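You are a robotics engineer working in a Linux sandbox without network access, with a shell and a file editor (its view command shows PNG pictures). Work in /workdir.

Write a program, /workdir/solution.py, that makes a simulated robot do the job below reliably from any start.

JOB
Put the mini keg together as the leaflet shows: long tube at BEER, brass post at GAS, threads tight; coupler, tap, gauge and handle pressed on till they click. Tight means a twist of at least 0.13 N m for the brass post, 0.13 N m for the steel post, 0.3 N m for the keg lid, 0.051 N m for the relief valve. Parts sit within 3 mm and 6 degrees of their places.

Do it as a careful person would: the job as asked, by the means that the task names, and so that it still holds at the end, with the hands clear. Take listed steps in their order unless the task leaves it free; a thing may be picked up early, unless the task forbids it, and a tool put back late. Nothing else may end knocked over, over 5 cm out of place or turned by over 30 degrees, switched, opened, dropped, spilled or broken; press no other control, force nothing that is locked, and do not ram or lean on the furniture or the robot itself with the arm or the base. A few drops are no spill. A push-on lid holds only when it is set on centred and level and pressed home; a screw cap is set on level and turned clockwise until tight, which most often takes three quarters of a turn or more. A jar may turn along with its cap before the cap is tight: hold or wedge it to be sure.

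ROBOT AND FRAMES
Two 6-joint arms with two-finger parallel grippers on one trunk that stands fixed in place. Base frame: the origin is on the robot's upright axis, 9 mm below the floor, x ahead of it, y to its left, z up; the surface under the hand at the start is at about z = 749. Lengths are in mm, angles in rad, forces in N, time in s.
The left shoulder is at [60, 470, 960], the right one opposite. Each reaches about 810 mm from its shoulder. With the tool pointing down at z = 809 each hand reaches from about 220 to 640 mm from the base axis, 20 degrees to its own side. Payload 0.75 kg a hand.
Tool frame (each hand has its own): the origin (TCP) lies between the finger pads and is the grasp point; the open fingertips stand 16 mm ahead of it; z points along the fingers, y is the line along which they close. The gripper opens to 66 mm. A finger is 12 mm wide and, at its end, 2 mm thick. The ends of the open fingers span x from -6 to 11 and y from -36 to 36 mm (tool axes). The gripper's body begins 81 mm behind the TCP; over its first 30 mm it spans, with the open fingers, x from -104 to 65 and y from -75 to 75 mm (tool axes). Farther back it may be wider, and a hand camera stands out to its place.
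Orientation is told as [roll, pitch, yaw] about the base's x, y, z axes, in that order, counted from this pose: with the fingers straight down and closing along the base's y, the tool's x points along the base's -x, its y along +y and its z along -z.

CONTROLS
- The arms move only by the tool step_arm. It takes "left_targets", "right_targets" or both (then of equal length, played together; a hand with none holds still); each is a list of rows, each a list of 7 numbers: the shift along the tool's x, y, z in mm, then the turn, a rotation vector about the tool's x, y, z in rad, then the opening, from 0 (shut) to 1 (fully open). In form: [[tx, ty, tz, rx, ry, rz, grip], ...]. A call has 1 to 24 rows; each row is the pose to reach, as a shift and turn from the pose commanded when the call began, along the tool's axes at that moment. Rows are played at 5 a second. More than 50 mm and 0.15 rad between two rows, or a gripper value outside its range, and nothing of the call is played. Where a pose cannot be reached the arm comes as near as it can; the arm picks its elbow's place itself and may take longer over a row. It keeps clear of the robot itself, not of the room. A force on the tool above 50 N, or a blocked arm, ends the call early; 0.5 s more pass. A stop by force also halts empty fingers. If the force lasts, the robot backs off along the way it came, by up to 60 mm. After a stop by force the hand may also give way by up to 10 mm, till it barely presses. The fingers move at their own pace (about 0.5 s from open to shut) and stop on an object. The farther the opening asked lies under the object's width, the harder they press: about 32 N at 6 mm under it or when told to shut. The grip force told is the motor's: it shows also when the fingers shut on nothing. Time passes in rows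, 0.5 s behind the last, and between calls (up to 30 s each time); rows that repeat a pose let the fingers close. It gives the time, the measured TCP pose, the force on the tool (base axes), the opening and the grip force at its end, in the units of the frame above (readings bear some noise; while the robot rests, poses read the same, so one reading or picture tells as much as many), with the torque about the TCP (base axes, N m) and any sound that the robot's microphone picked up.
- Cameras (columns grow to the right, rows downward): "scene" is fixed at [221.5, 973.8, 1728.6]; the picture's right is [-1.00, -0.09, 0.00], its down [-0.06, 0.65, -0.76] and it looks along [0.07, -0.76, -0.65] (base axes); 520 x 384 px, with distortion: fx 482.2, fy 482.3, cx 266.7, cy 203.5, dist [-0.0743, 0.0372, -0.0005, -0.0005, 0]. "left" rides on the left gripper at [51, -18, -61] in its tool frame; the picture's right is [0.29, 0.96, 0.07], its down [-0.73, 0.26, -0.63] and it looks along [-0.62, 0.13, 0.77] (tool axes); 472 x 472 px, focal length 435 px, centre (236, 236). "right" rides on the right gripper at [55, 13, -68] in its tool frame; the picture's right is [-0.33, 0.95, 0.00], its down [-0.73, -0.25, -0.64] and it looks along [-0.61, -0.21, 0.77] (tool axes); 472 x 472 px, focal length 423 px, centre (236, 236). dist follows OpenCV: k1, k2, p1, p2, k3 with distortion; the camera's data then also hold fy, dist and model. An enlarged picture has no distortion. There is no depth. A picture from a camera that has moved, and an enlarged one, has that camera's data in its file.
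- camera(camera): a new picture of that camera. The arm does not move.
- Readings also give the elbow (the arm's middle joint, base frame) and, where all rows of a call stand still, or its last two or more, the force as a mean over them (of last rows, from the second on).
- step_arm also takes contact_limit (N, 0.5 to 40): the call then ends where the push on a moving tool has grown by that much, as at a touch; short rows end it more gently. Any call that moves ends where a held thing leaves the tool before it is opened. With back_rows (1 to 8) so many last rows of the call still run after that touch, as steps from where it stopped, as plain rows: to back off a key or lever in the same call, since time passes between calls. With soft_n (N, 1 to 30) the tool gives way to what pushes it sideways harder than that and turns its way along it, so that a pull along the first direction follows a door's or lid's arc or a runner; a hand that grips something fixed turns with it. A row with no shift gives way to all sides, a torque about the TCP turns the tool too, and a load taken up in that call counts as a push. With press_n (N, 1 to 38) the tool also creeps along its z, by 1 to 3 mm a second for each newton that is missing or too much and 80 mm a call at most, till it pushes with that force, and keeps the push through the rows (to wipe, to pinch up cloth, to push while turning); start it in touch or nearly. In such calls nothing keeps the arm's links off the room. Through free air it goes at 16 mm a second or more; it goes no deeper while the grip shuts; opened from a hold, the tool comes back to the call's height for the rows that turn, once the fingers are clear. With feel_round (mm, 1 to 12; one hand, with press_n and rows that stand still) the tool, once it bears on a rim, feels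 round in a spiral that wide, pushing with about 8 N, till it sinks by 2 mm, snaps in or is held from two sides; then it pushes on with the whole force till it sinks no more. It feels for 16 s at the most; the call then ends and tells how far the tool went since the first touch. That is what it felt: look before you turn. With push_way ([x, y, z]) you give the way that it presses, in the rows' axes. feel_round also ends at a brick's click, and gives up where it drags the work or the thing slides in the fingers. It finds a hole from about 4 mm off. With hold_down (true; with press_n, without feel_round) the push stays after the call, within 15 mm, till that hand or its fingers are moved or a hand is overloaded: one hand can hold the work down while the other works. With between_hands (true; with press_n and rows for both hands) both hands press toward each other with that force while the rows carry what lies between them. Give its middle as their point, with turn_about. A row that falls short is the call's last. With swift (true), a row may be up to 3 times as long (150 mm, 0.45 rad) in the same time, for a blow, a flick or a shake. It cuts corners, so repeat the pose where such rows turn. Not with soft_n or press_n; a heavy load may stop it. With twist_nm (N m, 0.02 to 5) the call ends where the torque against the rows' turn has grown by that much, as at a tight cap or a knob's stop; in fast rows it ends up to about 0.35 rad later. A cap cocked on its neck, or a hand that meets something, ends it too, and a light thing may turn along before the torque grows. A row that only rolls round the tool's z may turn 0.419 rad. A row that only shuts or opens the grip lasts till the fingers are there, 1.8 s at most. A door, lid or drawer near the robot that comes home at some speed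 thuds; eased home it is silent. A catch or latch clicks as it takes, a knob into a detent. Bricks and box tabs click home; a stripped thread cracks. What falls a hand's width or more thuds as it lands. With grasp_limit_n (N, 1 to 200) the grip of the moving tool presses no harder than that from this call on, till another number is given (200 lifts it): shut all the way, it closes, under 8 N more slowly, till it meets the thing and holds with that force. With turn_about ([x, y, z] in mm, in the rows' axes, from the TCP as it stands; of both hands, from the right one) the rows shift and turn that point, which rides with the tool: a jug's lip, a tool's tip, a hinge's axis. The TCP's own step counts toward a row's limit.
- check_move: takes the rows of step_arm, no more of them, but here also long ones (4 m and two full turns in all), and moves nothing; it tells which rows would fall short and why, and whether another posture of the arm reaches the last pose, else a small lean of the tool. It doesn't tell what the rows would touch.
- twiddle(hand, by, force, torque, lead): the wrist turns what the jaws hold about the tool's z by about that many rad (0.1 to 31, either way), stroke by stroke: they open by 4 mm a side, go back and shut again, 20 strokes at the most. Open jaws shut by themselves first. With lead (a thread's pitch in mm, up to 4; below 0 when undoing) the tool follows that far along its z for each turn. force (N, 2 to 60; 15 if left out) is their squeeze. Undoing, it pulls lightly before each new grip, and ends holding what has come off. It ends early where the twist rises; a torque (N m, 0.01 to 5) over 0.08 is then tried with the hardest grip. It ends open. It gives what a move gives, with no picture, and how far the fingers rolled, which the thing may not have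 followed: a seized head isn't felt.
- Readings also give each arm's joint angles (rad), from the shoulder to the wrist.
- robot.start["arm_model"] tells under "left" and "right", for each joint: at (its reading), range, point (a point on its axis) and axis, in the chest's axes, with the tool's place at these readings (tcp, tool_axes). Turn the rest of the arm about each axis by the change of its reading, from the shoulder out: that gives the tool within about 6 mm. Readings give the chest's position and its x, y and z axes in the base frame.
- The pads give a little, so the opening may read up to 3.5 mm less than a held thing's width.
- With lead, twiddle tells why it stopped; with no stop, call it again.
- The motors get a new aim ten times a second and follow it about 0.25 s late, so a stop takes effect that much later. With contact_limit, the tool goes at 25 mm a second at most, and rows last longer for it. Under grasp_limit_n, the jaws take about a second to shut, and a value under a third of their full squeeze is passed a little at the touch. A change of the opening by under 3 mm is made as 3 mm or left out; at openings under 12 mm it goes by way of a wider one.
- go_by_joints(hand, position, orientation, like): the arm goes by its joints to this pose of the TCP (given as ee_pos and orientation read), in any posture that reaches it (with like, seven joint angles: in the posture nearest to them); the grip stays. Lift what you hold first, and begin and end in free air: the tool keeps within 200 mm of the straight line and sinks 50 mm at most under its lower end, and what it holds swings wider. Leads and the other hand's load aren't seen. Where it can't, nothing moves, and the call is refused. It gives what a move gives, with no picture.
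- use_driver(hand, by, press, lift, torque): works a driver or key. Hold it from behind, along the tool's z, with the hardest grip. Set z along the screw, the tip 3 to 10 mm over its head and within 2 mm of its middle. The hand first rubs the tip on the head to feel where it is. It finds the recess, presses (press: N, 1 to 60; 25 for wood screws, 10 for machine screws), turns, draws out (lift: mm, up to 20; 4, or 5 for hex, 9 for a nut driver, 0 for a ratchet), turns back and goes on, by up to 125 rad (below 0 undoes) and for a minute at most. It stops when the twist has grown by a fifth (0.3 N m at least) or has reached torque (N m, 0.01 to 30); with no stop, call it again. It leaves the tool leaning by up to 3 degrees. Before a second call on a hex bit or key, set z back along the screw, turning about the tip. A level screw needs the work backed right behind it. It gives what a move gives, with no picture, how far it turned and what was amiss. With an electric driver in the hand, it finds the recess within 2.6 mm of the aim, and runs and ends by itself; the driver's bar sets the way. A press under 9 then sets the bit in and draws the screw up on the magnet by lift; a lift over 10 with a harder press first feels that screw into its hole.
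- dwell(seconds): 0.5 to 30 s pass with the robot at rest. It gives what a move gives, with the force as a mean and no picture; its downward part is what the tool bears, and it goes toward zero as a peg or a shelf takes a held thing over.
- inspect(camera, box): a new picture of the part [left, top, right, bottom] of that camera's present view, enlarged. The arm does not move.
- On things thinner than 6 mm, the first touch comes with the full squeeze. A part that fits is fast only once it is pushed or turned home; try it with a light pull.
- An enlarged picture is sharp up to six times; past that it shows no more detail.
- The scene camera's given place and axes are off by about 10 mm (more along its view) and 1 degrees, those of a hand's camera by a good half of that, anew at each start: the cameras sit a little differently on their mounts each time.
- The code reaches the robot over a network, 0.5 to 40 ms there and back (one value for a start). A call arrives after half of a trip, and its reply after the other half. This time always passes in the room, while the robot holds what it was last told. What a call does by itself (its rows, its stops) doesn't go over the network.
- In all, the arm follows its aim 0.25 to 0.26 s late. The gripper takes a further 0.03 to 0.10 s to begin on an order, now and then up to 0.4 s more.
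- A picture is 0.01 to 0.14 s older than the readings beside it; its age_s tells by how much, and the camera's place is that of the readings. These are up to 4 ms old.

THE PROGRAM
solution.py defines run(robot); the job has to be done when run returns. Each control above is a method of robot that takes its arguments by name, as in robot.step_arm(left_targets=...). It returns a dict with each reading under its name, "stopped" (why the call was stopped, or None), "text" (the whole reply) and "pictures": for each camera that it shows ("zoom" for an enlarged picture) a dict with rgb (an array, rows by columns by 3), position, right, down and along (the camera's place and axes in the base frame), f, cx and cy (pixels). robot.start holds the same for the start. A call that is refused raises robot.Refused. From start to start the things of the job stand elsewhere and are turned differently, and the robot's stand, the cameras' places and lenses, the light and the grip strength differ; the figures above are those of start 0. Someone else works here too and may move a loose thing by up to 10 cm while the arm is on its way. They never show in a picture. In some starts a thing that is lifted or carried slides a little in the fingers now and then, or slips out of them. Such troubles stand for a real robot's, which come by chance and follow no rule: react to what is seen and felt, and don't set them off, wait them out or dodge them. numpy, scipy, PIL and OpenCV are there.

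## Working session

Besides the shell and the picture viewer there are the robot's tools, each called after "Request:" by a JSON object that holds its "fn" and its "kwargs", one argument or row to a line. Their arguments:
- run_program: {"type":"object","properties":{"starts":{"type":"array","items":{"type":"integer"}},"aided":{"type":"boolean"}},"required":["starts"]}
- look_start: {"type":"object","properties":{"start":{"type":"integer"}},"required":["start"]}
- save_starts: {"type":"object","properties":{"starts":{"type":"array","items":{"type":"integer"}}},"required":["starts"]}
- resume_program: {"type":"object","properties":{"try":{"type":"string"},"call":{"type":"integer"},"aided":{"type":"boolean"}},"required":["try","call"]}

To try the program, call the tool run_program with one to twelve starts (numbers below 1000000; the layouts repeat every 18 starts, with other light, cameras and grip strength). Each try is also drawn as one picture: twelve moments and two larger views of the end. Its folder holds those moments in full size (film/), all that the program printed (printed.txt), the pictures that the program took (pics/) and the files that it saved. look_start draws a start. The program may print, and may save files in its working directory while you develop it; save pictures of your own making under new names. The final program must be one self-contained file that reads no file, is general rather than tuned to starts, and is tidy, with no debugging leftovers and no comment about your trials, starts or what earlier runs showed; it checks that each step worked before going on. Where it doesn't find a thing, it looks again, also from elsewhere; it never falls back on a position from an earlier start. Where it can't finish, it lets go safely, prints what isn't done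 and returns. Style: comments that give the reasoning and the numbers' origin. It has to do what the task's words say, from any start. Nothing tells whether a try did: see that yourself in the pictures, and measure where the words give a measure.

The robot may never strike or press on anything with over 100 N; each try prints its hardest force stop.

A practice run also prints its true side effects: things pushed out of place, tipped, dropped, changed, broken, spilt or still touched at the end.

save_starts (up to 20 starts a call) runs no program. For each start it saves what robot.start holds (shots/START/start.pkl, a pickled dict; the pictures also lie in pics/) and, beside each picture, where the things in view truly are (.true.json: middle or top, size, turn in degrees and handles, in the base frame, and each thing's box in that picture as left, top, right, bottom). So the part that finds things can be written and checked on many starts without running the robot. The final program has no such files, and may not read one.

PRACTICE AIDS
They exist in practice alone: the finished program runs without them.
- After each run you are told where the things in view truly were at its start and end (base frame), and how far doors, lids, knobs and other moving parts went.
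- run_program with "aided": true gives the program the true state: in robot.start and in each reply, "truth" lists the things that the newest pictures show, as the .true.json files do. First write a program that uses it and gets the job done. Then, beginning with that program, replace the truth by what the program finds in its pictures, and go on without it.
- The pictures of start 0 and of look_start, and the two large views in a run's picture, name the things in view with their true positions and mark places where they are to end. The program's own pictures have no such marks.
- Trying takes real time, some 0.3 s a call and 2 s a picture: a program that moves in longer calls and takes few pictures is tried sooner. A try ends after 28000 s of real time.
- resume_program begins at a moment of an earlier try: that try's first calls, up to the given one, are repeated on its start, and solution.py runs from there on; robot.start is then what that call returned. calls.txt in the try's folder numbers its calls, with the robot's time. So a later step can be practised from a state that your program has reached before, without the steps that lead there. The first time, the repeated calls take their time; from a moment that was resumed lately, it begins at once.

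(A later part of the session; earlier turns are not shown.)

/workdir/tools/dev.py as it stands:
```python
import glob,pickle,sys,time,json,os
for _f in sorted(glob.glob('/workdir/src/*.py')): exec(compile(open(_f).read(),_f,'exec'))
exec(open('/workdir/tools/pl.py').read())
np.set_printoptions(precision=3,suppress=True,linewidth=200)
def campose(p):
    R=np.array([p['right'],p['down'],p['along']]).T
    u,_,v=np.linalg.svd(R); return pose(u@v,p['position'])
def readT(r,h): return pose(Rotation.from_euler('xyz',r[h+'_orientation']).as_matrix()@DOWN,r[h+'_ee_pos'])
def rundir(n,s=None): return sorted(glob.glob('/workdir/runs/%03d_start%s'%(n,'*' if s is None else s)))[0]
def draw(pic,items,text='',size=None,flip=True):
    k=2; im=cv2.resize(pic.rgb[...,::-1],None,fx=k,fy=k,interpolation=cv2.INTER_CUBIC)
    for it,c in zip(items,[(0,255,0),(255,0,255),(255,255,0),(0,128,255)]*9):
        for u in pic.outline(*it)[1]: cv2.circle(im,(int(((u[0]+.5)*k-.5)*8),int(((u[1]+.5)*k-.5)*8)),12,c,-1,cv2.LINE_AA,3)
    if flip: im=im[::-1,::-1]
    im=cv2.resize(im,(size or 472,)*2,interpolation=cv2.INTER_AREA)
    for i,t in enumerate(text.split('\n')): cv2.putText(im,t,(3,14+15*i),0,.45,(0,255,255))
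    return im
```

```bash
cd /workdir && cat src/70_setting.py src/72_fastening.py src/75_keg.py src/80_job.py; cat exp/job.py exp/harness.py
```

```text
# ---------------------------------------------------------------------------
# Setting a part on its seat, guided by both hand cameras.
# ---------------------------------------------------------------------------
Sitting = collections.namedtuple("Sitting", "off height tilt spin")


def sitting(room, seat, T):
    """How far a part's axis is off the mouth of its seat, how high the part is (as in SEATS), and how it is turned."""
    local = inv(room.seat_pose(seat, seat.entry)) @ T
    place, axis = local[:3, 3], local[:3, 2]
    return Sitting(norm(np.cross(place, axis)), seat.entry + place[2] / room.scale, angle_between(axis, EZ), heading(local[:3, 0]))


def fit_on_seat(room, part, pictures):
    """The best fit of a part anywhere between the mouth of its seat and home."""
    seat, best = part.seat, Fit(part.T)
    others = room.solids(room.seat_pose(seat, seat.entry)[:3, 3], [part])
    upright = pose(rz(sitting(room, seat, part.T).spin))
    starts = [room.seat_pose(seat, height) @ upright for height in np.arange(seat.home, seat.entry + 2, 9)]
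    if part.name == "seal":  # it may hang cocked on the neck
        starts += [room.seat_pose(seat, 7) @ pose(rot(0.25 * direction(angle, 0))) for angle in SPINS[::3]]
    for T in starts:
        fit = locate(pictures, part.shape, T, 6, spread([1, 1, 4], [0.05, 0.05, 0.3]), others)
        # The rim of an empty port looks like the flange of a tube 2 mm below its home.
        if fit.score > best.score and fit.count > 15 and sitting(room, seat, fit.T).height > seat.home - 1.2:
            best = fit
        if best.score > 0.55:
            break
    log("  on seat", part.name, best.score, best.count, colour_match(pictures, part, best.T, others), np.array(sitting(room, seat, best.T)))
    return best


def confirm(room, part, pictures):
    """Measure how a part sits on its seat. One that is gone, or does not sit so that it can be fastened, is loose again."""
    fit = fit_on_seat(room, part, pictures)
    part.T, sits = fit.T, sitting(room, part.seat, fit.T)
    there = fit.score > 0.28
    if there and sits.off < 3 and sits.height < part.seat.loose + 2.5 and (sits.tilt < 0.12 or part.name == "seal"):
        return sits
    room.fitted.remove(part)
    part.done, part.perched = False, there
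    if not there:
        room.forget(part)
    raise Trouble(f"the {part.name} does not sit on its seat")


def check_seat(room, part):
    """Look at a fitted part from above with the nearer arm, and from the side with the other."""
    middle = room.seat_pose(part.seat, max(part.seat.home + part.middle[2] / room.scale, 13))[:3, 3]
    near, far = arms_near(room, middle)
    beside = None
    for arm in sorted(room.arms, key=lambda arm: norm(arm.eye - middle)):
        watch(arm, middle, 0.9 if arm is near else 0.4, [room.keg, part], beside)
        beside = (arm.eye - middle) * [1, 1, 0]
    return confirm(room, part, keg_views(room, far, middle, 110))


def set_on(room, part):
    seat, keg = part.seat, room.keg
    depth = (seat.entry - seat.loose) * room.scale
    turns = wrap(SPINS) if part.name in POINTED else [0]  # one that goes on turned is set right afterwards

    def goals():
        return [(room.seat_pose(seat, seat.loose) @ pose(rz(turn)), 0.3 * abs(turn) + 0.5 * (abs(turn) > 0.1)) for turn in turns]

    move = bring(room, part, goals, depth + 18)
    arm, watcher = move.arm, other_arm(move.arm)
    target, sits = inv(keg.T) @ move.target, None
    for attempt in range(12):
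        tool, origin = keg.T @ target @ inv(part.in_hand), part.in_hand[:3, 3]
        mouth = room.seat_pose(seat, seat.entry)[:3, 3]
        if sits and sits.height < seat.entry + 0.5:  # it is held up on the way in
            arm.line(shifted(arm.tool, EZ * ((seat.entry - sits.height) * room.scale + 12)), 6, 1)
        elif not sits or norm(difference(tool, arm.tool)[3:]) > 0.12:  # it is not there yet, or has swung in the fingers
            park(watcher)
            arm.travel(arm.reach(shifted(tool, EZ * (depth + 18)), move.postures[1]))
            watch(watcher, mouth + 5 * EZ, 0.4, [part, keg], (arm.eye - mouth) * [1, 1, 0])
        elif sits.off > 0.45 + 0.05 * attempt or sits.height > seat.entry + 6:
            arm.aim(shifted(workable(arm, keg.T @ target, depth), EZ * (depth + 3)), origin, -EZ, 0.4)
        else:
            lower(arm, tool, origin, 0 if seat.name in PUSHES or "tube" in seat.name else 3)
        pictures = keg_views(room, watcher, mouth + 10 * EZ, 70 + 2 * part.shape[0].r.max())
        fit_in_hand(room, arm, pictures)
        sits = sitting(room, seat, part.T)
        log("  sits", np.array(sits))
        if "post" in part.name and sits.height > seat.entry:  # the last chance to see that the poppet still stands
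            confirm(room, next(other for other in room.fitted if other.seat[:2] == ("poppet", seat.x)), pictures)
        if sits.height < min(seat.loose + (10 if "tube" in seat.name else 2.5), seat.entry) and sits.off < 2.5 and sits.tilt < 0.2:
            room.fitted.append(part)
            return let_go(arm)
    raise Trouble(f"the {part.name} does not go on")
# ---------------------------------------------------------------------------
# Screwing parts tight and pressing them home.
# ---------------------------------------------------------------------------
def tighten(arm, needed):
    """Turn on in small steps with the full grip. Gives whether the twist was well over the needed one.

    The reading includes about 0.05 N m of the wrist's own friction. Bearing down keeps the keg from turning along.
    """
    arm.grip(0, grasp_limit_n=200)
    arm.relax()
    start, twists = arm.tool, [0, 0]
    for step in range(1, int(min(HIGHEST[5] - arm.joints[5], 1.2) / 0.04)):
        arm.bear(start @ pose(rz(0.04 * step)), np.zeros(3), min(1.5 * step, 50 * needed))
        twists.append(arm.torque[2])
        log("   tighten", step, difference(arm.tool, start), arm.force, arm.torque[2], arm.width)
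        if sorted(twists)[-2] > 1.35 * needed + 0.1:
            break
    return sorted(twists)[-2] > needed + 0.09


def screw(room, part):
    """Run a part down its thread, nearly a turn to the stroke, with the wrist's axis right over it."""
    seat, (needed, tips, force) = part.seat, THREADS[part.name]
    height, width = check_seat(room, part).height, PINCHES[part.name][0][1] * room.scale
    arm = arms_near(room, part.place)[0]

    def posture():
        joints = arm.chain.solutions(pose(DOWN, room.seat_pose(seat, height + tips)[:3, 3] + 16 * EZ))[0]
        return np.r_[joints[:5], LOWEST[5] + 0.15]

    approach(arm, arm.chain.tool(posture()), posture(), opening_for(width), 30)
    for stroke in range(7):  # the threads are 2.7 to 3.5 turns long
        close_in(arm, arm.chain.tool(posture()), 0.6)
        squeeze(arm, width, part.name, force)
        snug = arm.roll(HIGHEST[5] - 0.1 - arm.joints[5], 0.3, twist_nm=0.04 + 0.2 * needed)
        tight = (snug or stroke > 3) and tighten(arm, needed)
        log("stroke", part.name, bool(snug), tight, arm.joints[5], arm.torque[2], apply(inv(room.seat_pose(seat, height + tips)), apply(arm.tool, EZ * 16)))
        let_go(arm, 30)
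        if tight:
            break
        refit_keg(room, [arm.look()], 4)
        height = max(height - 1.4, seat.home)
    else:
        raise Trouble(f"the {part.name} does not get tight")
    if check_seat(room, part).height > seat.home + 1.3:
        raise Trouble(f"the {part.name} is not down its thread")


def push(room, part, top, opening, headings):
    """Set the fingertips on the top of a part. Gives the arm, its pose and the point of it that touches.

    They open along one of the headings, the earlier the better, and lean where the arm would not reach otherwise.
    """
    choices = list(itertools.product(enumerate(headings), (0, np.pi), np.arange(-0.6, 0.61, 0.1)))
    points = np.array([(3.25 + 5 * np.sign(round(lean, 2)), 0, 16) for *_, lean in choices])  # the tips' lower corner
    tools = np.array([pose(rz(angle + flip + np.pi / 2) @ DOWN @ ry(-lean), top) @ at(*-point)
                      for ((_, angle), flip, lean), point in zip(choices, points)])
    extra = np.array([0.05 * rank + 4 * abs(lean) for (rank, _), _, lean in choices])
    options = []
    for arm in room.arms:
        costs, postures = reach_costs(arm, tools, opening, 25, [part, room.keg], 0)
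        best = np.argmin(costs + extra)
        options.append((costs[best] + extra[best], arm, tools[best], points[best], postures[best]))
    cost, arm, tool, point, posture = min(options, key=lambda option: option[0])
    if not np.isfinite(cost):
        raise Trouble(f"no hand reaches the top of the {part.name}")
    log("push", part.name, arm.side, cost, np.arccos(-tool[2, 2]), posture)
    park(other_arm(arm))
    arm.opening = opening
    arm.travel(arm.reach(shifted(tool, EZ * 25), posture))
    arm.grip(opening, grasp_limit_n=200)
    arm.engaged = True
    return arm, tool, point


def turn_right(room, part):
    """Turn a part on its seat till it points as in the leaflet. Gives how it sits."""
    for attempt in range(4):
        sits = check_seat(room, part)
        if part.name not in POINTED or abs(sits.spin) < 0.04 + 0.015 * attempt:
            return sits
        pinches = [(T, width) for T, width, _, _ in list_grasps(part, room.scale)]
        part.T = drag(room, part, pinches, room.seat_pose(part.seat, sits.height))
    raise Trouble(f"the {part.name} does not turn")


def click_on(room, part):
    top, opening = np.multiply(PUSHES[part.name], room.scale)
    sits = turn_right(room, part)
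    if not part.clicked:
        # The gauge's top is a crest along its y: fingertips that open along it lie across it.
        headings = heading(room.keg.T[:3, 1]) + np.array(sorted(SPINS[:12] - np.pi / 2, key=abs))
        arm, tool, point = push(room, part, apply(room.seat_pose(part.seat, sits.height), EZ * top), opening, headings)
        arm.aim(shifted(tool, EZ * 3), point, -EZ, 0.7)
        arm.glide(tool)
        for force in range(0, 45, 4):  # push fits take up to 28 N
            if part.clicked or arm.force[2] > 40 or norm(apply(arm.tool, point) - apply(tool, point)) > 6:
                break
            arm.bear(tool, point, force)
            log("   bear", force, apply(arm.tool, point) - apply(tool, point), arm.force, part.clicked)
        arm.bear(tool, point, 0)
        arm.line(shifted(tool, EZ * 25), 8, 1)
        arm.engaged = False
        turn_right(room, part)
    if not part.clicked:
        raise Trouble(f"the {part.name} has not clicked")


def flatten_seal(room, part):
    """Stroke the seal down the neck on both sides till it lies flat."""
    for attempt in range(3):
        sits = check_seat(room, part)
        if sits.height < 1.5 and sits.tilt < 0.06:
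            return
        top = room.seat_pose(part.seat, 5.5)[:3, 3]
        arm, tool, point = push(room, part, top, 48.4 * room.scale, heading(part.T[:3, 2]) + np.array([0, 0.3, -0.3, 0.6, -0.6]))
        arm.aim(shifted(tool, EZ * 20), point, -EZ, 0.5)
        lower(arm, tool, point, attempt)
        arm.line(shifted(tool, EZ * 30), 8, 1)
        arm.engaged = False
    raise Trouble("the seal does not lie flat")


def fasten(room, part):
    if part.name in THREADS:
        screw(room, part)
    elif part.name in PUSHES:
        click_on(room, part)
    elif part.name == "seal":
        flatten_seal(room, part)
    elif check_seat(room, part).height > part.seat.home + 2:
        room.fitted.remove(part)
        part.perched = True
        raise Trouble(f"the {part.name} has not dropped home")
# ---------------------------------------------------------------------------
# Bringing the keg within reach. A hand that points straight down, as it must
# for screwing, gets 550 mm from its shoulder at the height of the keg's top.
# ---------------------------------------------------------------------------
UPRIGHT_REACH = 550.0


def stand_costs(room, poses):
    """How awkward the keg is to work on in each of the poses; infinite where it can't be."""
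    seats = carried(np.c_[np.outer([0, -PORT, PORT], EX) * room.scale, np.zeros(3)], poses)[..., None, :2]
    away = norm(seats - [arm.shoulder[:2] for arm in room.arms])
    near, far = away.min(-1), away[..., 0, :].max(-1)
    costs = ((np.maximum(near - [500, 480, 480], 0) / 50) ** 2).sum(-1) + (np.maximum(far - 540, 0) / 90) ** 2
    return np.where((near.max(-1) < UPRIGHT_REACH) & (far < 720), costs, np.inf)


def off_track(points, start, ends):
    """How far each of the points is from the straight tracks between a start and each of the ends, seen from above."""
    ways, points = (ends - start)[..., None, :2], (points - start)[:, :2]
    shares = np.clip((points * ways).sum(-1) / np.maximum((ways ** 2).sum(-1), 1e-9), 0, 1)
    return norm(points - shares[..., None] * ways)


def keg_stand(room, stuck):
    """The best pose for the keg, and the loose parts that are in its way there. The stuck ones can't be moved."""
    keg, radius = room.keg, KEG_RADIUS * room.scale
    places = np.array(list(itertools.product(np.arange(290, 500, 10), np.arange(-250, 251, 10), keg.place[2:])))
    places = places[on_grid(distance_to(~room.top), places) > radius - 5]
    poses = np.array([at(*place) for place in places])[:, None] @ turns_about_z(SPINS) @ pose(keg.T[:3, :3])
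    costs = stand_costs(room, poses) + norm(places - keg.place)[:, None] / 150 + 0.5 * np.abs(wrap(SPINS))
    blocking = {}
    for thing in room.things:
        if thing in room.loose or thing in room.holders:
            corners = thing.shape[0].corners[:4] if thing in room.holders else None
            points = apply(thing.T, thing.balls[:, :3] if corners is None else np.vstack(np.linspace(corners, np.roll(corners, 1, 0), 12)))
            # A hand needs 50 mm beside the keg; what is already near its start may stay so while it moves off.
            passed = off_track(points, keg.place, places).min(1) < min(radius + 15, norm((points - keg.place)[:, :2]).min() - 1)
            blocking[thing] = passed | (cdist(places[:, :2], points[:, :2]).min(1) < radius + (50 if corners is None else 25))
            costs[blocking[thing]] += 100 if thing in stuck or thing in room.holders else 1.2
    best = np.unravel_index(costs.argmin(), costs.shape)
    log("stand", poses[best][:3, 3], wrap(SPINS[best[1]]), costs[best], stand_costs(room, keg.T), [thing.name for thing, blocks in blocking.items() if blocks[best[0]]])
    if costs[best] > 100:
        raise Trouble("there is no room for the keg within reach")
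    return poses[best], [thing for thing, blocks in blocking.items() if blocks[best[0]]], costs[best]


def place_keg(room):
    """Slide the keg to a good place, by its neck, unless it stands nearly as well."""
    keg, stuck = room.keg, []
    for _ in range(14):
        target, in_way, cost = keg_stand(room, stuck)
        if stand_costs(room, keg.T) < cost + (10 if room.fitted else 1.0):
            return
        if in_way:
            try:
                set_aside(room, in_way[0], lambda spots: off_track(spots, keg.place, target[:3, 3]) - KEG_RADIUS * room.scale)
            except Unreachable:
                stuck.append(in_way[0])
            continue
        height, width = (14, 55.6) if any(part.name == "lid" for part in room.fitted) else (11, 45.4)
        pinches = [(pinch_pose(height * room.scale, *turns), width * room.scale)
                   for turns in itertools.product(SPINS, np.radians(np.arange(0, 61, 10)), (0, np.pi))]
        room.move_keg(drag(room, keg, pinches, target))
        find_keg(room)
    raise Trouble("the keg does not come within reach")
# ---------------------------------------------------------------------------
# The job.
# ---------------------------------------------------------------------------
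TRIES = 8  # for each step


def disengage(room):
    """Get the hands off whatever they were at. A part that is still in the fingers stays there."""
    for arm in room.arms:
        if arm.held:
            arm.grip(arm.opening)
            if arm.width < 3:
                room.forget(arm.held)
                arm.held.in_hand = arm.held = None
        if arm.engaged and not arm.held:
            let_go(arm)
        elif arm.engaged or arm.held and arm.held.seat.entry * room.scale + room.keg.place[2] > arm.held.place[2]:
            arm.engaged = False
            arm.line(shifted(arm.tool, EZ * LIFT), 8)


def persist(room, step, *arguments):
    """Do a step; after trouble, tidy up, look again and try anew."""
    trouble = None
    for attempt in range(TRIES):
        try:
            if trouble:
                disengage(room)
                if room.parts:
                    find_keg(room)
                for arm in room.arms:
                    if arm.held and (isinstance(trouble, Lost) or attempt % 3 == 0):
                        set_aside(room, arm.held)
            return step(room, *arguments)
        except (Trouble, ValueError) as error:
            log("TROUBLE", error, __import__("traceback").format_exc() if not isinstance(error, Trouble) else "")
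            trouble = error
    raise trouble


def find_parts(room):
    room.parts = room.parts or [Part(seat, room.scale) for seat in SEATS]
    for _ in range(3):  # a part that is still missing then may be hidden behind the keg, and is searched for in its turn
        survey(room)
        if len(room.holders) == 2 and all(part in room.things for part in room.parts):
            break


def fit_up_to(room, last):
    """Fit a part, and before it any earlier one that has come off again."""
    for part in room.parts[:room.parts.index(last) + 1]:
        if not part.done:
            for arm in room.arms:
                if arm.held not in (None, part):
                    set_aside(room, arm.held)
            if part.in_hand is None:
                place_keg(room)
            room.at_work = part
            if part not in room.fitted:
                set_on(room, part)
            fasten(room, part)
            part.done = True


def withdraw(room):
    """Leave the hands empty and clear of the work."""
    with contextlib.suppress(Trouble):
        disengage(room)
    for arm in room.arms:
        with contextlib.suppress(Trouble):
            if arm.held:
                set_aside(room, arm.held)
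    for arm in room.arms:
        with contextlib.suppress(Trouble):
            park(arm)


def run(robot):
    room = Room()
    for side in ("left", "right"):
        Arm(robot, side, room)
    try:
        persist(room, calibrate)
        persist(room, find_parts)
        for part in room.parts:
            persist(room, fit_up_to, part)
        print("The keg is put together.")
    except (Trouble, ValueError) as trouble:
        done = [part.seat for part in room.parts if part.done]
        print(f"Gave up: {trouble}. Not done: {', '.join(seat.name for seat in SEATS if seat not in done)}.")
    withdraw(room)
TN={'short tube':'short gas tube','long tube':'long dip tube','poppet':'poppet','brass post':'brass post','steel post':'steel post','seal':'lid seal','lid':'keg lid','valve':'relief valve','coupler':'gas coupler','tap':'beer tap','gauge':'pressure gauge','handle':'tap handle','keg':'mini keg'}
STOP=None
def tr(robot,*names):
    if not robot.truth: return
    robot.camera(camera='scene')
    for n in names: log('TRUTH',n,[(t['centre'],t['yaw'],t['tilt'],t['foot_top_z']) for t in robot.truth.get(TN[n],[])])
def main(robot,room):
    if room is None:
        room=Room(); [Arm(robot,s,room) for s in('left','right')]; room.stage=0
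    try:
        if room.stage<1: persist(room,calibrate); room.stage=1; checkpoint('cal',room)
        if room.stage<2:
            persist(room,find_parts); room.stage=2; checkpoint('found',room)
            miss=[p.name for p in room.parts if p not in room.things]
            if miss: print('missing',miss)
        if STOP=='found': return
        if room.stage<3: persist(room,place_keg); room.stage=3; tr(robot,'keg'); checkpoint('keg',room)
        if STOP=='keg': return
        for i,part in enumerate(room.parts):
            if part.done: continue
            log('=====',part.name); persist(room,fit_up_to,part); tr(robot,part.name,'keg'); checkpoint('p%d'%i,room)
            if STOP==i: return
        print('DONE')
    except Trouble as t: print('GAVE UP',t,room.at_work and room.at_work.name)
    withdraw(room)
# ===== DEV HARNESS =====
import pickle, io, time, base64, sys, zlib
np.set_printoptions(precision=3,suppress=True,linewidth=220)
_LOGF=None; SPY=None
def log(*a):
    global _LOGF
    if SPY is None: return
    if _LOGF is None: _LOGF=open('log.txt','w',buffering=1)
    print('#%d %.0f'%(SPY.n,SPY.clock),*[round(float(x),3) if isinstance(x,(float,np.floating)) else x for x in a],file=_LOGF)
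class Spy:
    def __init__(s,robot,n=0):
        s.r=robot; s.start=robot.start; s.Refused=robot.Refused; s.n=n; s.calls=[]; s.truth={}; s.clock=robot.start.get('clock',0); s.note(robot.start); s.looks={}
    def note(s,r):
        k={}
        for t in r.get('truth') or []: k.setdefault(t['name'],[]).append(t)
        s.truth.update(k)
    def __getattr__(s,name):
        f=getattr(s.r,name)
        def call(**k):
            s.n+=1
            r=f(**k); s.note(r); s.clock=r.get('clock',s.clock)
            s.calls.append((s.n,name,k,{a:(b if a!='pictures' else {c:{x:y for x,y in p.items() if x!='rgb'} for c,p in b.items()}) for a,b in r.items()}))
            known=('stopped','text','clock','truth','pictures','taken')
            ex={a:b for a,b in r.items() if a not in known and not a.startswith(('left_','right_','chest')) and 'joints allow' not in a}
            if r['stopped'] or (ex and name not in('inspect','check_move','camera')): log('  >>',name,r['stopped'],ex)
            return r
        return call
class _P(pickle.Pickler):
    def persistent_id(s,o):
        if isinstance(o,Spy): return 'SPY'
        if isinstance(o,type) and globals().get(o.__name__) is o and o.__module__==Spy.__module__: return o.__name__
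        if isinstance(o,np.ndarray) and o.size>100000 and o.dtype==np.uint8: return 'BIG'
class _U(pickle.Unpickler):
    def persistent_load(s,i): return np.zeros((472,472,3),np.uint8) if i=='BIG' else globals()[i]
def dumps(o):
    b=io.BytesIO(); _P(b,4).dump(o); return zlib.compress(b.getvalue())
def loads(b): return _U(io.BytesIO(zlib.decompress(b))).load()
def checkpoint(name,state):
    SPY.dwell(seconds=0.5)
    open('ck_%s.pkl'%name.replace(' ','_'),'wb').write(dumps((SPY.n,state,SPY.truth))); log('CHECKPOINT',name,SPY.n)
_look=Arm.look
def _spy_look(s,*a,**k):
    p=_look(s,*a,**k); p.number=SPY.n
    SPY.looks[SPY.n]=dict(side=s.side,camera=p.camera,f=p.f,centre=p.centre,tool=s.tool,joints=s.joints,width=s.width,scale=s.room.scale,table=s.room.table,things=[(t.name,t.T,t.in_hand is not None) for t in s.room.things])
    return p
Arm.look=_spy_look
RESUME=None
def run(robot):
    global SPY
    SPY=Spy(robot); state=None; t0=time.process_time(); w0=time.time()
    if RESUME:
        SPY.n,state,tr=loads(base64.b64decode(RESUME)); SPY.truth={**tr,**SPY.truth}
    try: main(SPY,state)
    finally:
        pickle.dump((SPY.calls,SPY.looks),open('calls.pkl','wb')); print('calls',SPY.n,'clock',SPY.clock,'cpu %.0f'%(time.process_time()-t0),'wall %.0f'%(time.time()-w0))
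```

```bash
cd /workdir && cat src/62_looking.py src/55_recognise.py; cat tools/build.py tools/sub.py
```

```text
# ---------------------------------------------------------------------------
# Finding things: where to look from, and what to make of the pictures.
# ---------------------------------------------------------------------------
def park(arm):
    """Fold the arm back over its own side of the table, where the other never comes."""
    home = np.array([-0.15 * arm.sign, -0.55, 2.0, 0, 1.3, 0])
    if norm((arm.joints - home)[:3]) > 0.1:
        arm.travel(home, rest=0)


def other_arm(arm):
    return next(other for other in arm.room.arms if other is not arm)


def arms_near(room, point):
    return sorted(room.arms, key=lambda arm: norm(arm.shoulder - point))


def free_arm(room, point):
    """The nearer arm with an empty hand, once the other is out of its way."""
    arm = next(arm for arm in arms_near(room, point) if not arm.held)
    park(other_arm(arm))
    return arm


def viewpoint(arm, point, elevation, ignore, beside, far):
    """A posture from which the camera sees the point, best at right angles to another line of sight."""
    room, other = arm.room, other_arm(arm)
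    elevations = np.unique(np.clip(elevation + np.array([-0.45, -0.2, 0, 0.25, 0.55]), 0.15, 1.5))
    choices = np.array(list(itertools.product(far + np.array([0, 80, 180, 310]), SPINS, elevations)))
    rays = direction(choices[:, 1], choices[:, 2]).T
    sight = point + rays[:, None] * np.linspace(25, choices[:, 0], 25).T[..., None]
    sight = np.concatenate([sight, np.zeros(sight.shape[:2] + (1,))], -1)
    theirs = other.balls(other.joints)[0]
    gaps = np.minimum(room.clearance(sight, [*ignore, *room.unknown, "table"], 25.0),
                      (cdist(sight[:, 1:].reshape(-1, 4)[:, :3], theirs[:, :3]) - theirs[:, 3]).reshape(len(sight), -1).min(1))
    costs = (25 - gaps) / 8 + choices[:, 0] / 300 + 2 * np.abs(choices[:, 2] - elevation)
    if beside is not None:
        costs += 4 * (rays @ unit(beside)) ** 2
    rolls = turns_about_z(SPINS[::2]) @ inv(arm.mount)
    tools = np.array([aimed(arm, eye, point, 0) @ arm.mount for eye in sight[:, -1, :3]])[:, None] @ rolls
    joints = arm.chain.solutions(tools)
    costs = costs[:, None, None] + 0.25 * norm(joints - arm.joints)
    usable = (leeway(joints) > 0.08) & (np.abs(joints[..., 4]) > 0.4)
    joints = joints[usable][np.argsort(costs[usable])]
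    for first in range(0, len(joints), 100):
        clear = np.flatnonzero(arm.clearance(joints[first:first + 100], opening=WIDEST) > 40)
        if len(clear):
            return joints[first + clear[0]]
    raise Trouble(f"the {arm.side} camera has no view of the work")


def watch(arm, point, elevation, ignore, beside=None, far=170.0):
    arm.opening = WIDEST
    arm.travel(viewpoint(arm, point, elevation, ignore, beside, far))


def calibrate(room):
    calibration, keg = Calibration(room), room.keg
    with room.unsurveyed():
        for arm in room.arms:
            park(arm)
            if not calibration.see_fingers(arm):
                watch(arm, np.array([350, room.chance.uniform(200, 500) * arm.sign, room.table]), 1.3, [], far=400)
                if not calibration.see_fingers(arm):  # against another background
                    raise Trouble(f"the {arm.side} camera does not see its fingers")
        for arm in room.arms:
            for x, y, elevation in ((450, 0, 1.0), (380, -150, 1.2), (380, 150, 1.2), (550, 0, 1.3), (450, 330, 1.1), (450, -330, 1.1)):
                if not calibration.sightings[arm]:
                    guess = np.array([x, y, keg.place[2]]) if calibration.first_guess is None else keg.place + [0, y / 6, 0]
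                    watch(arm, guess, elevation, [keg], far=430)
                    calibration.see_keg(arm, keg)
            if not calibration.sightings[arm]:
                raise Trouble("the keg is not found")
            for joints in calibration.views(arm, keg, 12):
                with contextlib.suppress(Trouble):
                    arm.travel(joints)
                    calibration.see_keg(arm, keg)
            park(arm)
    misfit = calibration.residuals(calibration.values).std()  # about 0.8 when all is well
    log("cal", room.scale, room.table, keg.place, misfit, [len(s) for s in calibration.sightings.values()])
    if misfit > 1.8 or min(map(len, calibration.sightings.values())) < 9:
        raise Trouble("the views of the keg disagree")


def refit_keg(room, pictures, reach=8.0):
    """Follow the keg, which slides a little when it is worked on. Gives whether it was seen."""
    keg = room.keg
    fit = locate(pictures, keg.shape, keg.T, reach, spread([reach, reach, 0.01], [1e-4, 1e-4, reach / 100]),
                 room.solids(keg.place, [keg]))
    log("  keg", fit.score, fit.count, difference(fit.T, keg.T)[[0, 1, 5]])
    if fit.score > 0.5:
        room.move_keg(pose(rz(heading(fit.T[:3, 0])), np.r_[fit.T[:2, 3], keg.place[2]]))
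    return fit.score > 0.5


def find_keg(room):
    """Look at the keg where it was; if it is not there, search from farther and farther."""
    keg, beside = room.keg, None
    for far in (280, 400, 450, 500):
        arm = free_arm(room, keg.place)
        watch(arm, keg.place, 1.1, [keg, *room.fitted], beside, far)
        picture = arm.look(keg.place, far)
        beside = (picture.eye - keg.place) * [1, 1, 0]
        fit = spot_keg(room, picture)
        if fit.score > 0.4:
            room.move_keg(pose(rz(heading(fit.T[:3, 0])), picture.on_level(picture.project(fit.T[:3, 3]), keg.place[2])))
        if refit_keg(room, [picture]):
            return
    raise Trouble("the keg is not found")


def close_ups(room, point, span, ignore, far):
    """Two pictures of a place, from directions as different as can be."""
    arm, pictures = free_arm(room, point), []
    for _ in range(2):
        watch(arm, point, 0.9, ignore, pictures[0].eye - point if pictures else None, far)
        pictures.append(arm.look(point, span))
    return pictures


def overlap(part, T, other, theirs):
    apart = cdist(apply(T, part.skin[::20]), apply(theirs, other.skin[::20]))
    return min(apart.min(0).mean(), apart.min(1).mean()) < 9


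def allot(missing, finds):
    """Share out the places where something was seen among the missing parts, so that the fits add up best."""
    places = []
    for part, fit in sorted(finds, key=lambda find: -find[1].score):
        fits = next((fits for first, T, fits in places if overlap(part, fit.T, first, T)), {})
        if not fits:
            places.append((part, fit.T, fits))
        fits.setdefault(part.name, fit)
    gains = np.array([[fits[part.name].score - LIKELY if part.name in fits else 0 for *_, fits in places] for part in missing])
    return {missing[i]: places[j][2][missing[i].name] for i, j in zip(*linear_sum_assignment(-gains)) if gains[i, j] > 0}


def survey(room):
    """Map the table, and find the loose parts whose places are not known."""
    pictures = []
    for arm in room.arms:
        park(arm)
    with room.unsurveyed():
        for arm in room.arms:
            for x, y in ((330, 540), (330, 320), (330, 100), (600, 100), (600, 320), (600, 540)):
                scatter = np.r_[room.chance.uniform(-40, 40, 2), 0]  # another survey sees behind other things
                watch(arm, np.array([x, y * arm.sign, room.table]) + scatter, 1.5, room.things, far=430)
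                pictures.append(arm.look())
            park(arm)
        plan = TableMap(room, pictures)
        room.forget(*room.holders, room.backdrop, *(part for part in room.loose if part.in_hand is None and plan.lacks(part)))
        room.top, room.backdrop = plan.top, Thing("backdrop", [Backdrop(plan.behind)], at(0, 0, room.table))
        seen = filter(plan.find_holder, (Thing(name, sized(name, room.scale)) for name in ("rack", "board")))
        room.holders = list({holder.name: holder for holder in [*room.holders, *seen]}.values())
        room.things += [room.backdrop, *room.holders]
        # Each spot is the point under it, how far round it to search, and the picture's middle height and span.
        spots = []
        for holder in room.holders:
            places, look = (SLOTS, (7, 45, 100)) if holder.name == "rack" else ((-66, 0, 66), (36, 20, 140))
            spots += [(apply(holder.T, EX * x * room.scale), *look) for x in places]
        spots += [(foot, 30, 15, 140) for foot in plan.spots()]
        spots += [(apply(room.keg.T, 55 * direction(angle, 0)), 40, 15, 160) for angle in SPINS[3::6]]
        missing = [part for part in room.loose if part not in room.things]
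        finds, chosen = [], {}
        for foot, reach, height, span in spots:
            sure = [part for part, fit in chosen.items() if fit.score > SURE]
            if len(sure) == len(missing):
                break
            with contextlib.suppress(Trouble):
                views = close_ups(room, foot + EZ * height, span, room.loose + room.holders, 320)
                log("SPOT", foot.round(1).tolist(), reach)
                for part in {part.name: part for part in missing}.values():
                    fit = recognise(room, views, part, foot, reach)
                    if fit.score > 0.15:
                        log("   ", part.name, fit.score, np.array(fit.parts), fit.count, apply(fit.T, part.middle))
                    if fit.score > LIKELY and not any(overlap(part, fit.T, other, other.T)
                                                      for other in room.loose + room.fitted if other not in missing):
                        finds.append((part, fit))
            chosen = allot(missing, finds)
    for part, fit in chosen.items():
        log("found", part.name, fit.score, apply(fit.T, part.middle), fit.T[2, :3])
        part.T = fit.T
        room.things.append(part)


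def examine(room, part):
    """Measure a loose part's pose from near by. Gives whether it is where it was."""
    foot = np.r_[part.centre[:2], room.keg.place[2] if part.centre[2] > room.keg.place[2] else room.table]
    pictures = close_ups(room, part.centre, part.length + 70, [part], 170 + part.length / 2)
    fit = recognise(room, pictures, part, foot, 7 if part.name in RACKED and part.T[2, 2] > 0.9 else 22)
    log("examine", part.name, fit.score, np.array(getattr(fit, "parts", 0)), difference(fit.T, part.T)[:3], fit.T[2, :3])
    if fit.score > LIKELY:
        part.T = fit.T
    else:
        room.forget(part)
    return fit.score > LIKELY
# ---------------------------------------------------------------------------
# Telling which part lies at a spot, and how.
# ---------------------------------------------------------------------------
LIKELY, SURE = 0.27, 0.38


def sample(image, pixels):
    index = np.clip(np.round(pixels), 0, np.array(image.shape[1::-1]) - 1).astype(int)
    return image[index[..., 1], index[..., 0]]


def hue(logs):
    """Red against green and green against blue, which light and shade leave alone."""
    return -np.diff(logs, axis=-1)


def ramp(value, start, end):
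    return np.clip((value - start) / (end - start), 0, 1)


def colour_match(pictures, part, T, others):
    """The share of the part's visible surface that has its colour."""
    pick = slice(None, None, len(part.skin) // 300 + 1)
    points, normals, names = part.skin[pick] + 0.2 * part.normals[pick], part.normals[pick], part.colours[pick]
    matches, weights = [], []
    for picture in pictures:
        eye, pixels = apply(inv(T), picture.eye), picture.project(apply(T, points))
        logs = sample(picture.logs, pixels)
        red, yellow = hue(logs).T
        facing = (unit(eye - points) * normals).sum(1)
        # A surface that mirrors the ceiling is lighter than one that mirrors the table, and only there is steel plain.
        mirrored = (2 * facing[:, None] * normals - unit(eye - points)) @ T[2, :3]
        light = logs[:, 1] - np.median(picture.logs[::8, ::8, 1]) - 0.45 * mirrored
        plain = ramp(np.hypot(red, yellow) + 0.1 * mirrored, 0.42, 0.24)
        likeness = {"red": ramp(red, 0.4, 0.65), "blue": ramp(-red - yellow, 0.3, 0.55), "wood": ramp(red, 0.22, 0.34),
                    "brass": ramp(yellow, 0.2, 0.48) * ramp(red, 0.7, 0.5), "steel": plain, "white": plain * ramp(light, -0.3, 0),
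                    "grey": plain * ramp(light, -0.6, 0), "black": plain * ramp(light, 0.1, -0.5)}
        telling = (facing > 0.3) & (names != "hole") & ((names != "steel") | (mirrored > 0.1)) & picture.shows(pixels)
        telling[telling] = unhidden(points[telling], eye, part.shape) & unhidden(apply(T, points[telling]), picture.eye, others)
        for name in set(names[telling]):
            matches.append(likeness[name][telling & (names == name)].mean())
            weights.append(np.sum(telling & (names == name)) ** 0.5)  # so a small patch of another colour still counts
    return np.average(matches, weights=weights) if matches else 0.0


def resting_places(room, part, foot, reach):
    """The part's resting poses near the point foot, each with the heights that it may have there."""
    tops = {0.0}
    for holder in room.holders:
        tops |= {block.corners[0, 2] for block in holder.shape
                 if isinstance(block, Block) and block.distance(apply(inv(holder.T), foot)) < reach}
    for rest in part.rests:
        upright = rest[2, 2] > 0.99
        heights = set() if upright and part.name in TOPPLY else set(tops)
        if upright and part.name in RACKED and max(tops) > 25:
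            heights.add(RACKED[part.name] * room.scale)
        turn = 2 * np.pi if part.name in POINTED or abs(rest[2, 2]) < 0.99 else 1.0 if "post" in part.name else 0.01
        for yaw in np.arange(0, turn, min(0.25, 11 / part.length)) if heights else ():
            yield pose(rz(yaw), foot) @ rest, sorted(heights)


def recognise(room, pictures, part, foot, reach):
    """The best fit of the part within reach of the point foot. Its score is that of outline and colour together."""
    others = room.solids(foot, [part])
    cells = [int(np.clip(2.2 / picture.mm_per_pixel(foot), 3, 9)) for picture in pictures]
    steps = np.linspace(-reach, reach, int(reach * 1.5))
    offsets = np.array(list(itertools.product(steps, steps, [0])))
    starts = []
    for T, heights in resting_places(room, part, foot, reach):
        T, shifts = shifted(T, EZ * heights[0]), np.vstack([offsets + EZ * (height - heights[0]) for height in heights])
        middle, total = apply(T, part.middle), 0
        for picture, cell in zip(pictures, cells):
            slides = (picture.project(middle + shifts) - picture.project(middle)) / cell
            far = int(min(np.abs(slides).max() + 1, FARTHEST_SLIDE))
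            total = total + sample(slide_scores(picture, part.shape, T, far, (), cell), slides + far) / len(pictures)
        starts.append((total.max(), shifted(T, shifts[total.argmax()])))
    starts = sorted(starts, key=lambda start: -start[0])[:10]
    starts = [(score * (0.3 + 0.7 * colour_match(pictures, part, T, others)), T) for score, T in starts]
    best = Fit(part.T)
    for score, T in sorted(starts, key=lambda start: -start[0])[:3]:
        if score > 0.2:
            fit = fit_outline(pictures, part.shape, T, spread([5, 5, 0.7], [0.03, 0.03, 0.2]), others, (7, 5, 3, 2, 1.3, 1, 1))
            fit.parts = score, fit.score, colour_match(pictures, part, fit.T, others)
            fit.score *= 0.3 + 0.7 * colour_match(pictures, part, fit.T, others)
            # The rack's brown sides and edges can pass for a part that would lie inside it.
            upper = apply(fit.T, part.skin[part.skin[:, 2] > (0.7 * part.length if fit.T[2, 2] > 0.9 else 0)][::10])
            if all(holder.shape[0].distance(apply(inv(holder.T), upper)).min() > -3 for holder in room.holders):
                best = max(best, fit, key=lambda fit: fit.score)
    return best


def spot_keg(room, picture):
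    """The best fit of the keg anywhere in a picture: first the round body, then the heading, by the yellow ring."""
    body, top = room.keg.shape[:1], room.keg.place[2]
    level = spread([30, 30, 30], [0.04, 0.04, 0.15])
    starts = []
    for place in picture.on_level(list(itertools.product(*np.outer(picture.size, np.linspace(0.1, 0.9, 5)))), top):
        for score, shift in slide(picture, body, at(*place), 70, cell=7):
            starts.append((score, at(*picture.on_level(picture.project(place) + shift, top))))
    around = spins(EZ, np.arange(12) * np.pi / 6)[..., 0]
    ring = (around * 15.2 - PORT * EX) * room.scale
    yellow = hue(picture.logs)[..., 1] * picture.free
    best = Fit(room.keg.T)
    for _, T in sorted(starts, key=lambda start: -start[0])[:4]:
        T = fit_outline([picture], body, T, level, (), (12, 9, 6, 4, 3, 2, 1.3)).T
        T = max((T @ pose(rz(yaw)) for yaw in np.arange(0, 2 * np.pi, 0.03)),
                key=lambda turned: sample(yellow, picture.project(apply(turned, ring))).mean())
        fit = fit_outline([picture], room.keg.shape, T, level)
        rings = [np.percentile(sample(yellow, picture.project(apply(fit.T, ring * side))), 70) for side in (1, -1)]
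        if rings[0] > rings[1] + 0.3 and fit.count > 100:
            best = max(best, fit, key=lambda fit: fit.score)
    return best
#!/usr/bin/env python3
"""build.py exp/eN.py [checkpoint file] -> dev solution.py"""
import sys,glob,base64
s='\n\n'.join(open(f).read() for f in sorted(glob.glob('/workdir/src/*.py')))+'\n\n'+open('/workdir/exp/harness.py').read()
for a in sys.argv[1:]:
    s+='\nRESUME=%r\n'%base64.b64encode(open(a,'rb').read()) if a.endswith('.pkl') else '\n'+open(a).read()
compile(s,'solution.py','exec'); open('/workdir/solution.py','w').write(s)
def sub(f,a,b,n=1):
    import glob
    f=glob.glob('/workdir/src/%s*'%f)[0]; s=open(f).read(); assert s.count(a)>=1,(f,a); assert n==0 or s.count(a)==1,('many',f,a); open(f,'w').write(s.replace(a,b))
```

```bash
cd /workdir && grep -n "=====\|TROUBLE\|CHECKPOINT" runs/035_start7/log.txt; awk '/===== seal/,0' runs/035_start7/log.txt | cut -c1-190 | head -70
```

```text
3:#190 362 CHECKPOINT keg 190
4:#190 362 ===== short tube
44:#259 426 CHECKPOINT p0 259
45:#259 426 ===== long tube
81:#317 489 CHECKPOINT p1 317
82:#317 489 ===== poppet
110:#365 544 CHECKPOINT p2 365
111:#365 544 ===== poppet
140:#415 595 CHECKPOINT p3 415
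141:#415 595 ===== brass post
146:#422 611 TROUBLE the brass post is no longer where it was 
203:#563 816 TROUBLE the left arm does not reach the work 
213:#585 858 TROUBLE the left arm does not reach the work 
224:#609 902 TROUBLE the left arm does not reach the work 
243:#646 956 CHECKPOINT p4 646
244:#646 956 ===== steel post
282:#709 1042 TROUBLE the left arm does not reach the work 
294:#733 1082 TROUBLE the left arm does not reach the work 
307:#759 1126 TROUBLE the left arm does not reach the work 
325:#794 1174 CHECKPOINT p5 794
326:#794 1174 ===== seal
362:#861 1255 TROUBLE the seal does not sit on its seat 
372:#873 1276 TROUBLE the left arm was stopped: stopped in row 6 (left hand): the held thing left the tool; the commanded pose is now the measured one 
396:#917 1323 TROUBLE the seal does not sit on its seat 
406:#929 1342 TROUBLE the left arm was stopped: stopped in row 4 (left hand): the held thing left the tool; the commanded pose is now the measured one 
469:#1035 1433 TROUBLE the seal does not go on 
508:#1108 1512 TROUBLE the keg is no longer where it was 
510:#1112 1521 TROUBLE no grasp brings the seal to its place 
582:#1243 1645 TROUBLE the seal does not go on 
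#794 1174 ===== seal
#794 1174 stand [290.     50.    895.526] 0.262 0.509 1.298888490814896 []
#799 1184 examine seal 0.515 [0.64  0.553 0.901] [ 0.191  0.346 -0.267] [-0.013 -0.014  1.   ]
#799 1184 plan seal right 2.994 True tilt 0.175 62.223 [319.298  43.663 911.222] 1.0
#801 1189 relook 0.758 214.936 [-0.563 -0.537 -1.047  0.016 -0.014 -0.   ]
#803 1190    aim [-0.108  0.318  0.138]
#804 1191    in [-0.3    0.126  0.582]
#805 1192 squeeze seal 57.8 62.223
#812 1201   keg 0.734 517.858 [ 0.074 -0.151  0.   ]
#812 1201   in hand 0.385 373.68 0.785 [ 0.161 -0.597 -0.196 -0.028  0.008 -0.   ] [-0.774  0.377 33.825]
#812 1201   sits [ 1.222 33.825  0.029  2.882]
#814 1205    aim [ 0.008  0.521 -0.419]
#816 1207    aim [0.762 0.232 2.293]
#818 1208    aim [-0.474  0.196  1.573]
#820 1210    aim [ 0.25  -0.09   0.305]
#824 1210   keg 0.673 497.165 [ 0.079 -0.112 -0.004]
#824 1210   in hand 0.364 376.357 0.798 [-0.312 -0.325 -1.035 -0.    -0.007 -0.001] [ 0.15   0.258 18.924]
#824 1210   sits [ 0.337 18.924  0.009  2.88 ]
#825 1213    lower [-0.02   0.322  0.587] 0.521 [1.  2.3 1.9]
#826 1214    lower [-0.126  0.874 -0.58 ] -1.479 [-1.3 -2.2  3. ]
#827 1215    lower [-0.125  0.775 -0.781] -3.479 [0.4 3.  6.9]
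#831 1215   keg 0.691 518.359 [0.179 0.186 0.005]
#831 1215   in hand 0.439 365.95 0.713 [-0.283 -0.956 -0.181 -0.174 -0.084  0.   ] [ 0.552  0.275 13.142]
#831 1215   sits [ 1.004 13.142  0.19   2.885]
#840 1229   keg 0.775 488.548 [-0.368 -0.111 -0.001]
#840 1229   on seat seal 0.675 290.819 0.857 [ 2.71  10.52   0.394  0.05 ]
#840 1229 push seal left 0.735 0.0 [-1.042  0.549  1.25   0.01   1.337  1.964]
#846 1240    aim [ 0.582 -1.308  1.772]
#848 1242    aim [-0.072  0.67  -0.135]
#850 1244    aim [-0.306  0.124 -0.233]
#851 1244    lower [ 0.488  0.067 13.678] 14.767 [ 0.7 -0.6  1.3]
#852 1245    lower [ 0.189 -0.031  8.086] 8.678 [ 0.8 -1.6  2.2]
#853 1246    lower [0.291 0.142 2.592] 3.086 [ 0.2 -1.1  1.8]
#854 1247    lower [ 0.221  0.352 -0.102] 0.0 [-0.1 -1.1  5.8]
#861 1255   keg 0.758 423.463 [ 0.099  0.043 -0.001]
#861 1255   on seat seal 0.498 242.245 0.536 [ 4.659  7.66   0.405 -0.044]
#861 1255 TROUBLE the seal does not sit on its seat 
#864 1264   keg 0.817 280.661 [ 0.052  0.126 -0.001]
#864 1264 stand [290.     50.    895.526] 0.262 1.708 1.3012314858313947 ['seal']
#864 1264 plan seal left 1.843 True tilt 0.0 62.223 [318.998  43.224 911.222] 1.0
#866 1268 relook 0.379 176.178 [ 1.732 -1.047 -0.15   0.014  0.006 -0.021]
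#868 1270    aim [0.9   0.157 0.697]
#870 1272    aim [-0.003 -0.254  1.193]
#871 1273    in [-0.08  -0.085  0.784]
#872 1274 squeeze seal 59.8 62.223
#873 1276   >> step_arm stopped in row 6 (left hand): the held thing left the tool; the commanded pose is now the measured one {'stopped in row 6 (left hand)': 'the held thing left the tool;
#873 1276 TROUBLE the left arm was stopped: stopped in row 6 (left hand): the held thing left the tool; the commanded pose is now the measured one 
#878 1285   keg 0.849 290.893 [-0.01  -0.017 -0.   ]
#878 1285 plan seal left 2.88 True tilt 0.006 56.8 [318.427  45.818 911.222] 1.0
#885 1296   keg 0.641 395.169 [-0.247  0.047  0.001]
#885 1296   in hand 0.319 347.494 0.692 [ 1.79  -1.163  1.987 -0.058 -0.098  0.003] [-2.543  1.787 35.62 ]
#885 1296   sits [ 5.928 35.62   0.118  0.536]
#887 1300    aim [ 0.488 -1.053  1.242]
#889 1302    aim [-0.238 -0.134 -0.051]
#893 1302   keg 0.6 430.003 [-0.069 -0.458  0.001]
#893 1302   in hand 0.351 345.09 0.762 [-2.511 -0.509  0.39  -0.024  0.001 -0.005] [ 2.395 -0.074 19.879]
#893 1302   sits [ 2.688 19.879  0.024  0.516]
#895 1306    aim [ 0.602 -0.931  1.56 ]
#897 1307    aim [0.024 0.101 0.027]
#901 1307   keg 0.604 436.266 [ 0.038  0.274 -0.002]
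#901 1307   in hand 0.38 342.068 0.744 [ 0.138 -0.295  0.044  0.001  0.007 -0.   ] [-0.069  0.427 19.64 ]
#901 1307   sits [ 0.49  19.64   0.013  0.53 ]
#902 1310    lower [-0.038  0.297 -0.335] 1.323 [ 0.9 -2.1  2.6]
#903 1311    lower [ 0.186 -0.132 -1.948] -2.335 [ 0.7 -2.   2.5]
#904 1312    lower [-0.307 -0.239 -4.65 ] -4.335 [-0.1 -1.8  2.3]
#908 1312   keg 0.643 464.142 [-0.101  0.095  0.003]
#908 1312   in hand 0.346 258.513 0.537 [ 0.438 -0.828  0.782  0.002 -0.007  0.   ] [-0.102  1.052 10.55 ]
#908 1312   sits [ 1.198 10.55   0.007  0.527]
#917 1323   keg 0.72 481.635 [ 0.009 -0.064 -0.   ]
#917 1323   on seat seal 0.438 197.422 0.605 [ 4.818  6.429  0.337 -0.054]
```

```bash
cd /workdir && python3 tools/pics.py 035:7 4 380 828-831 837-840 858-861 && echo ok
```

```text
12
ok
```

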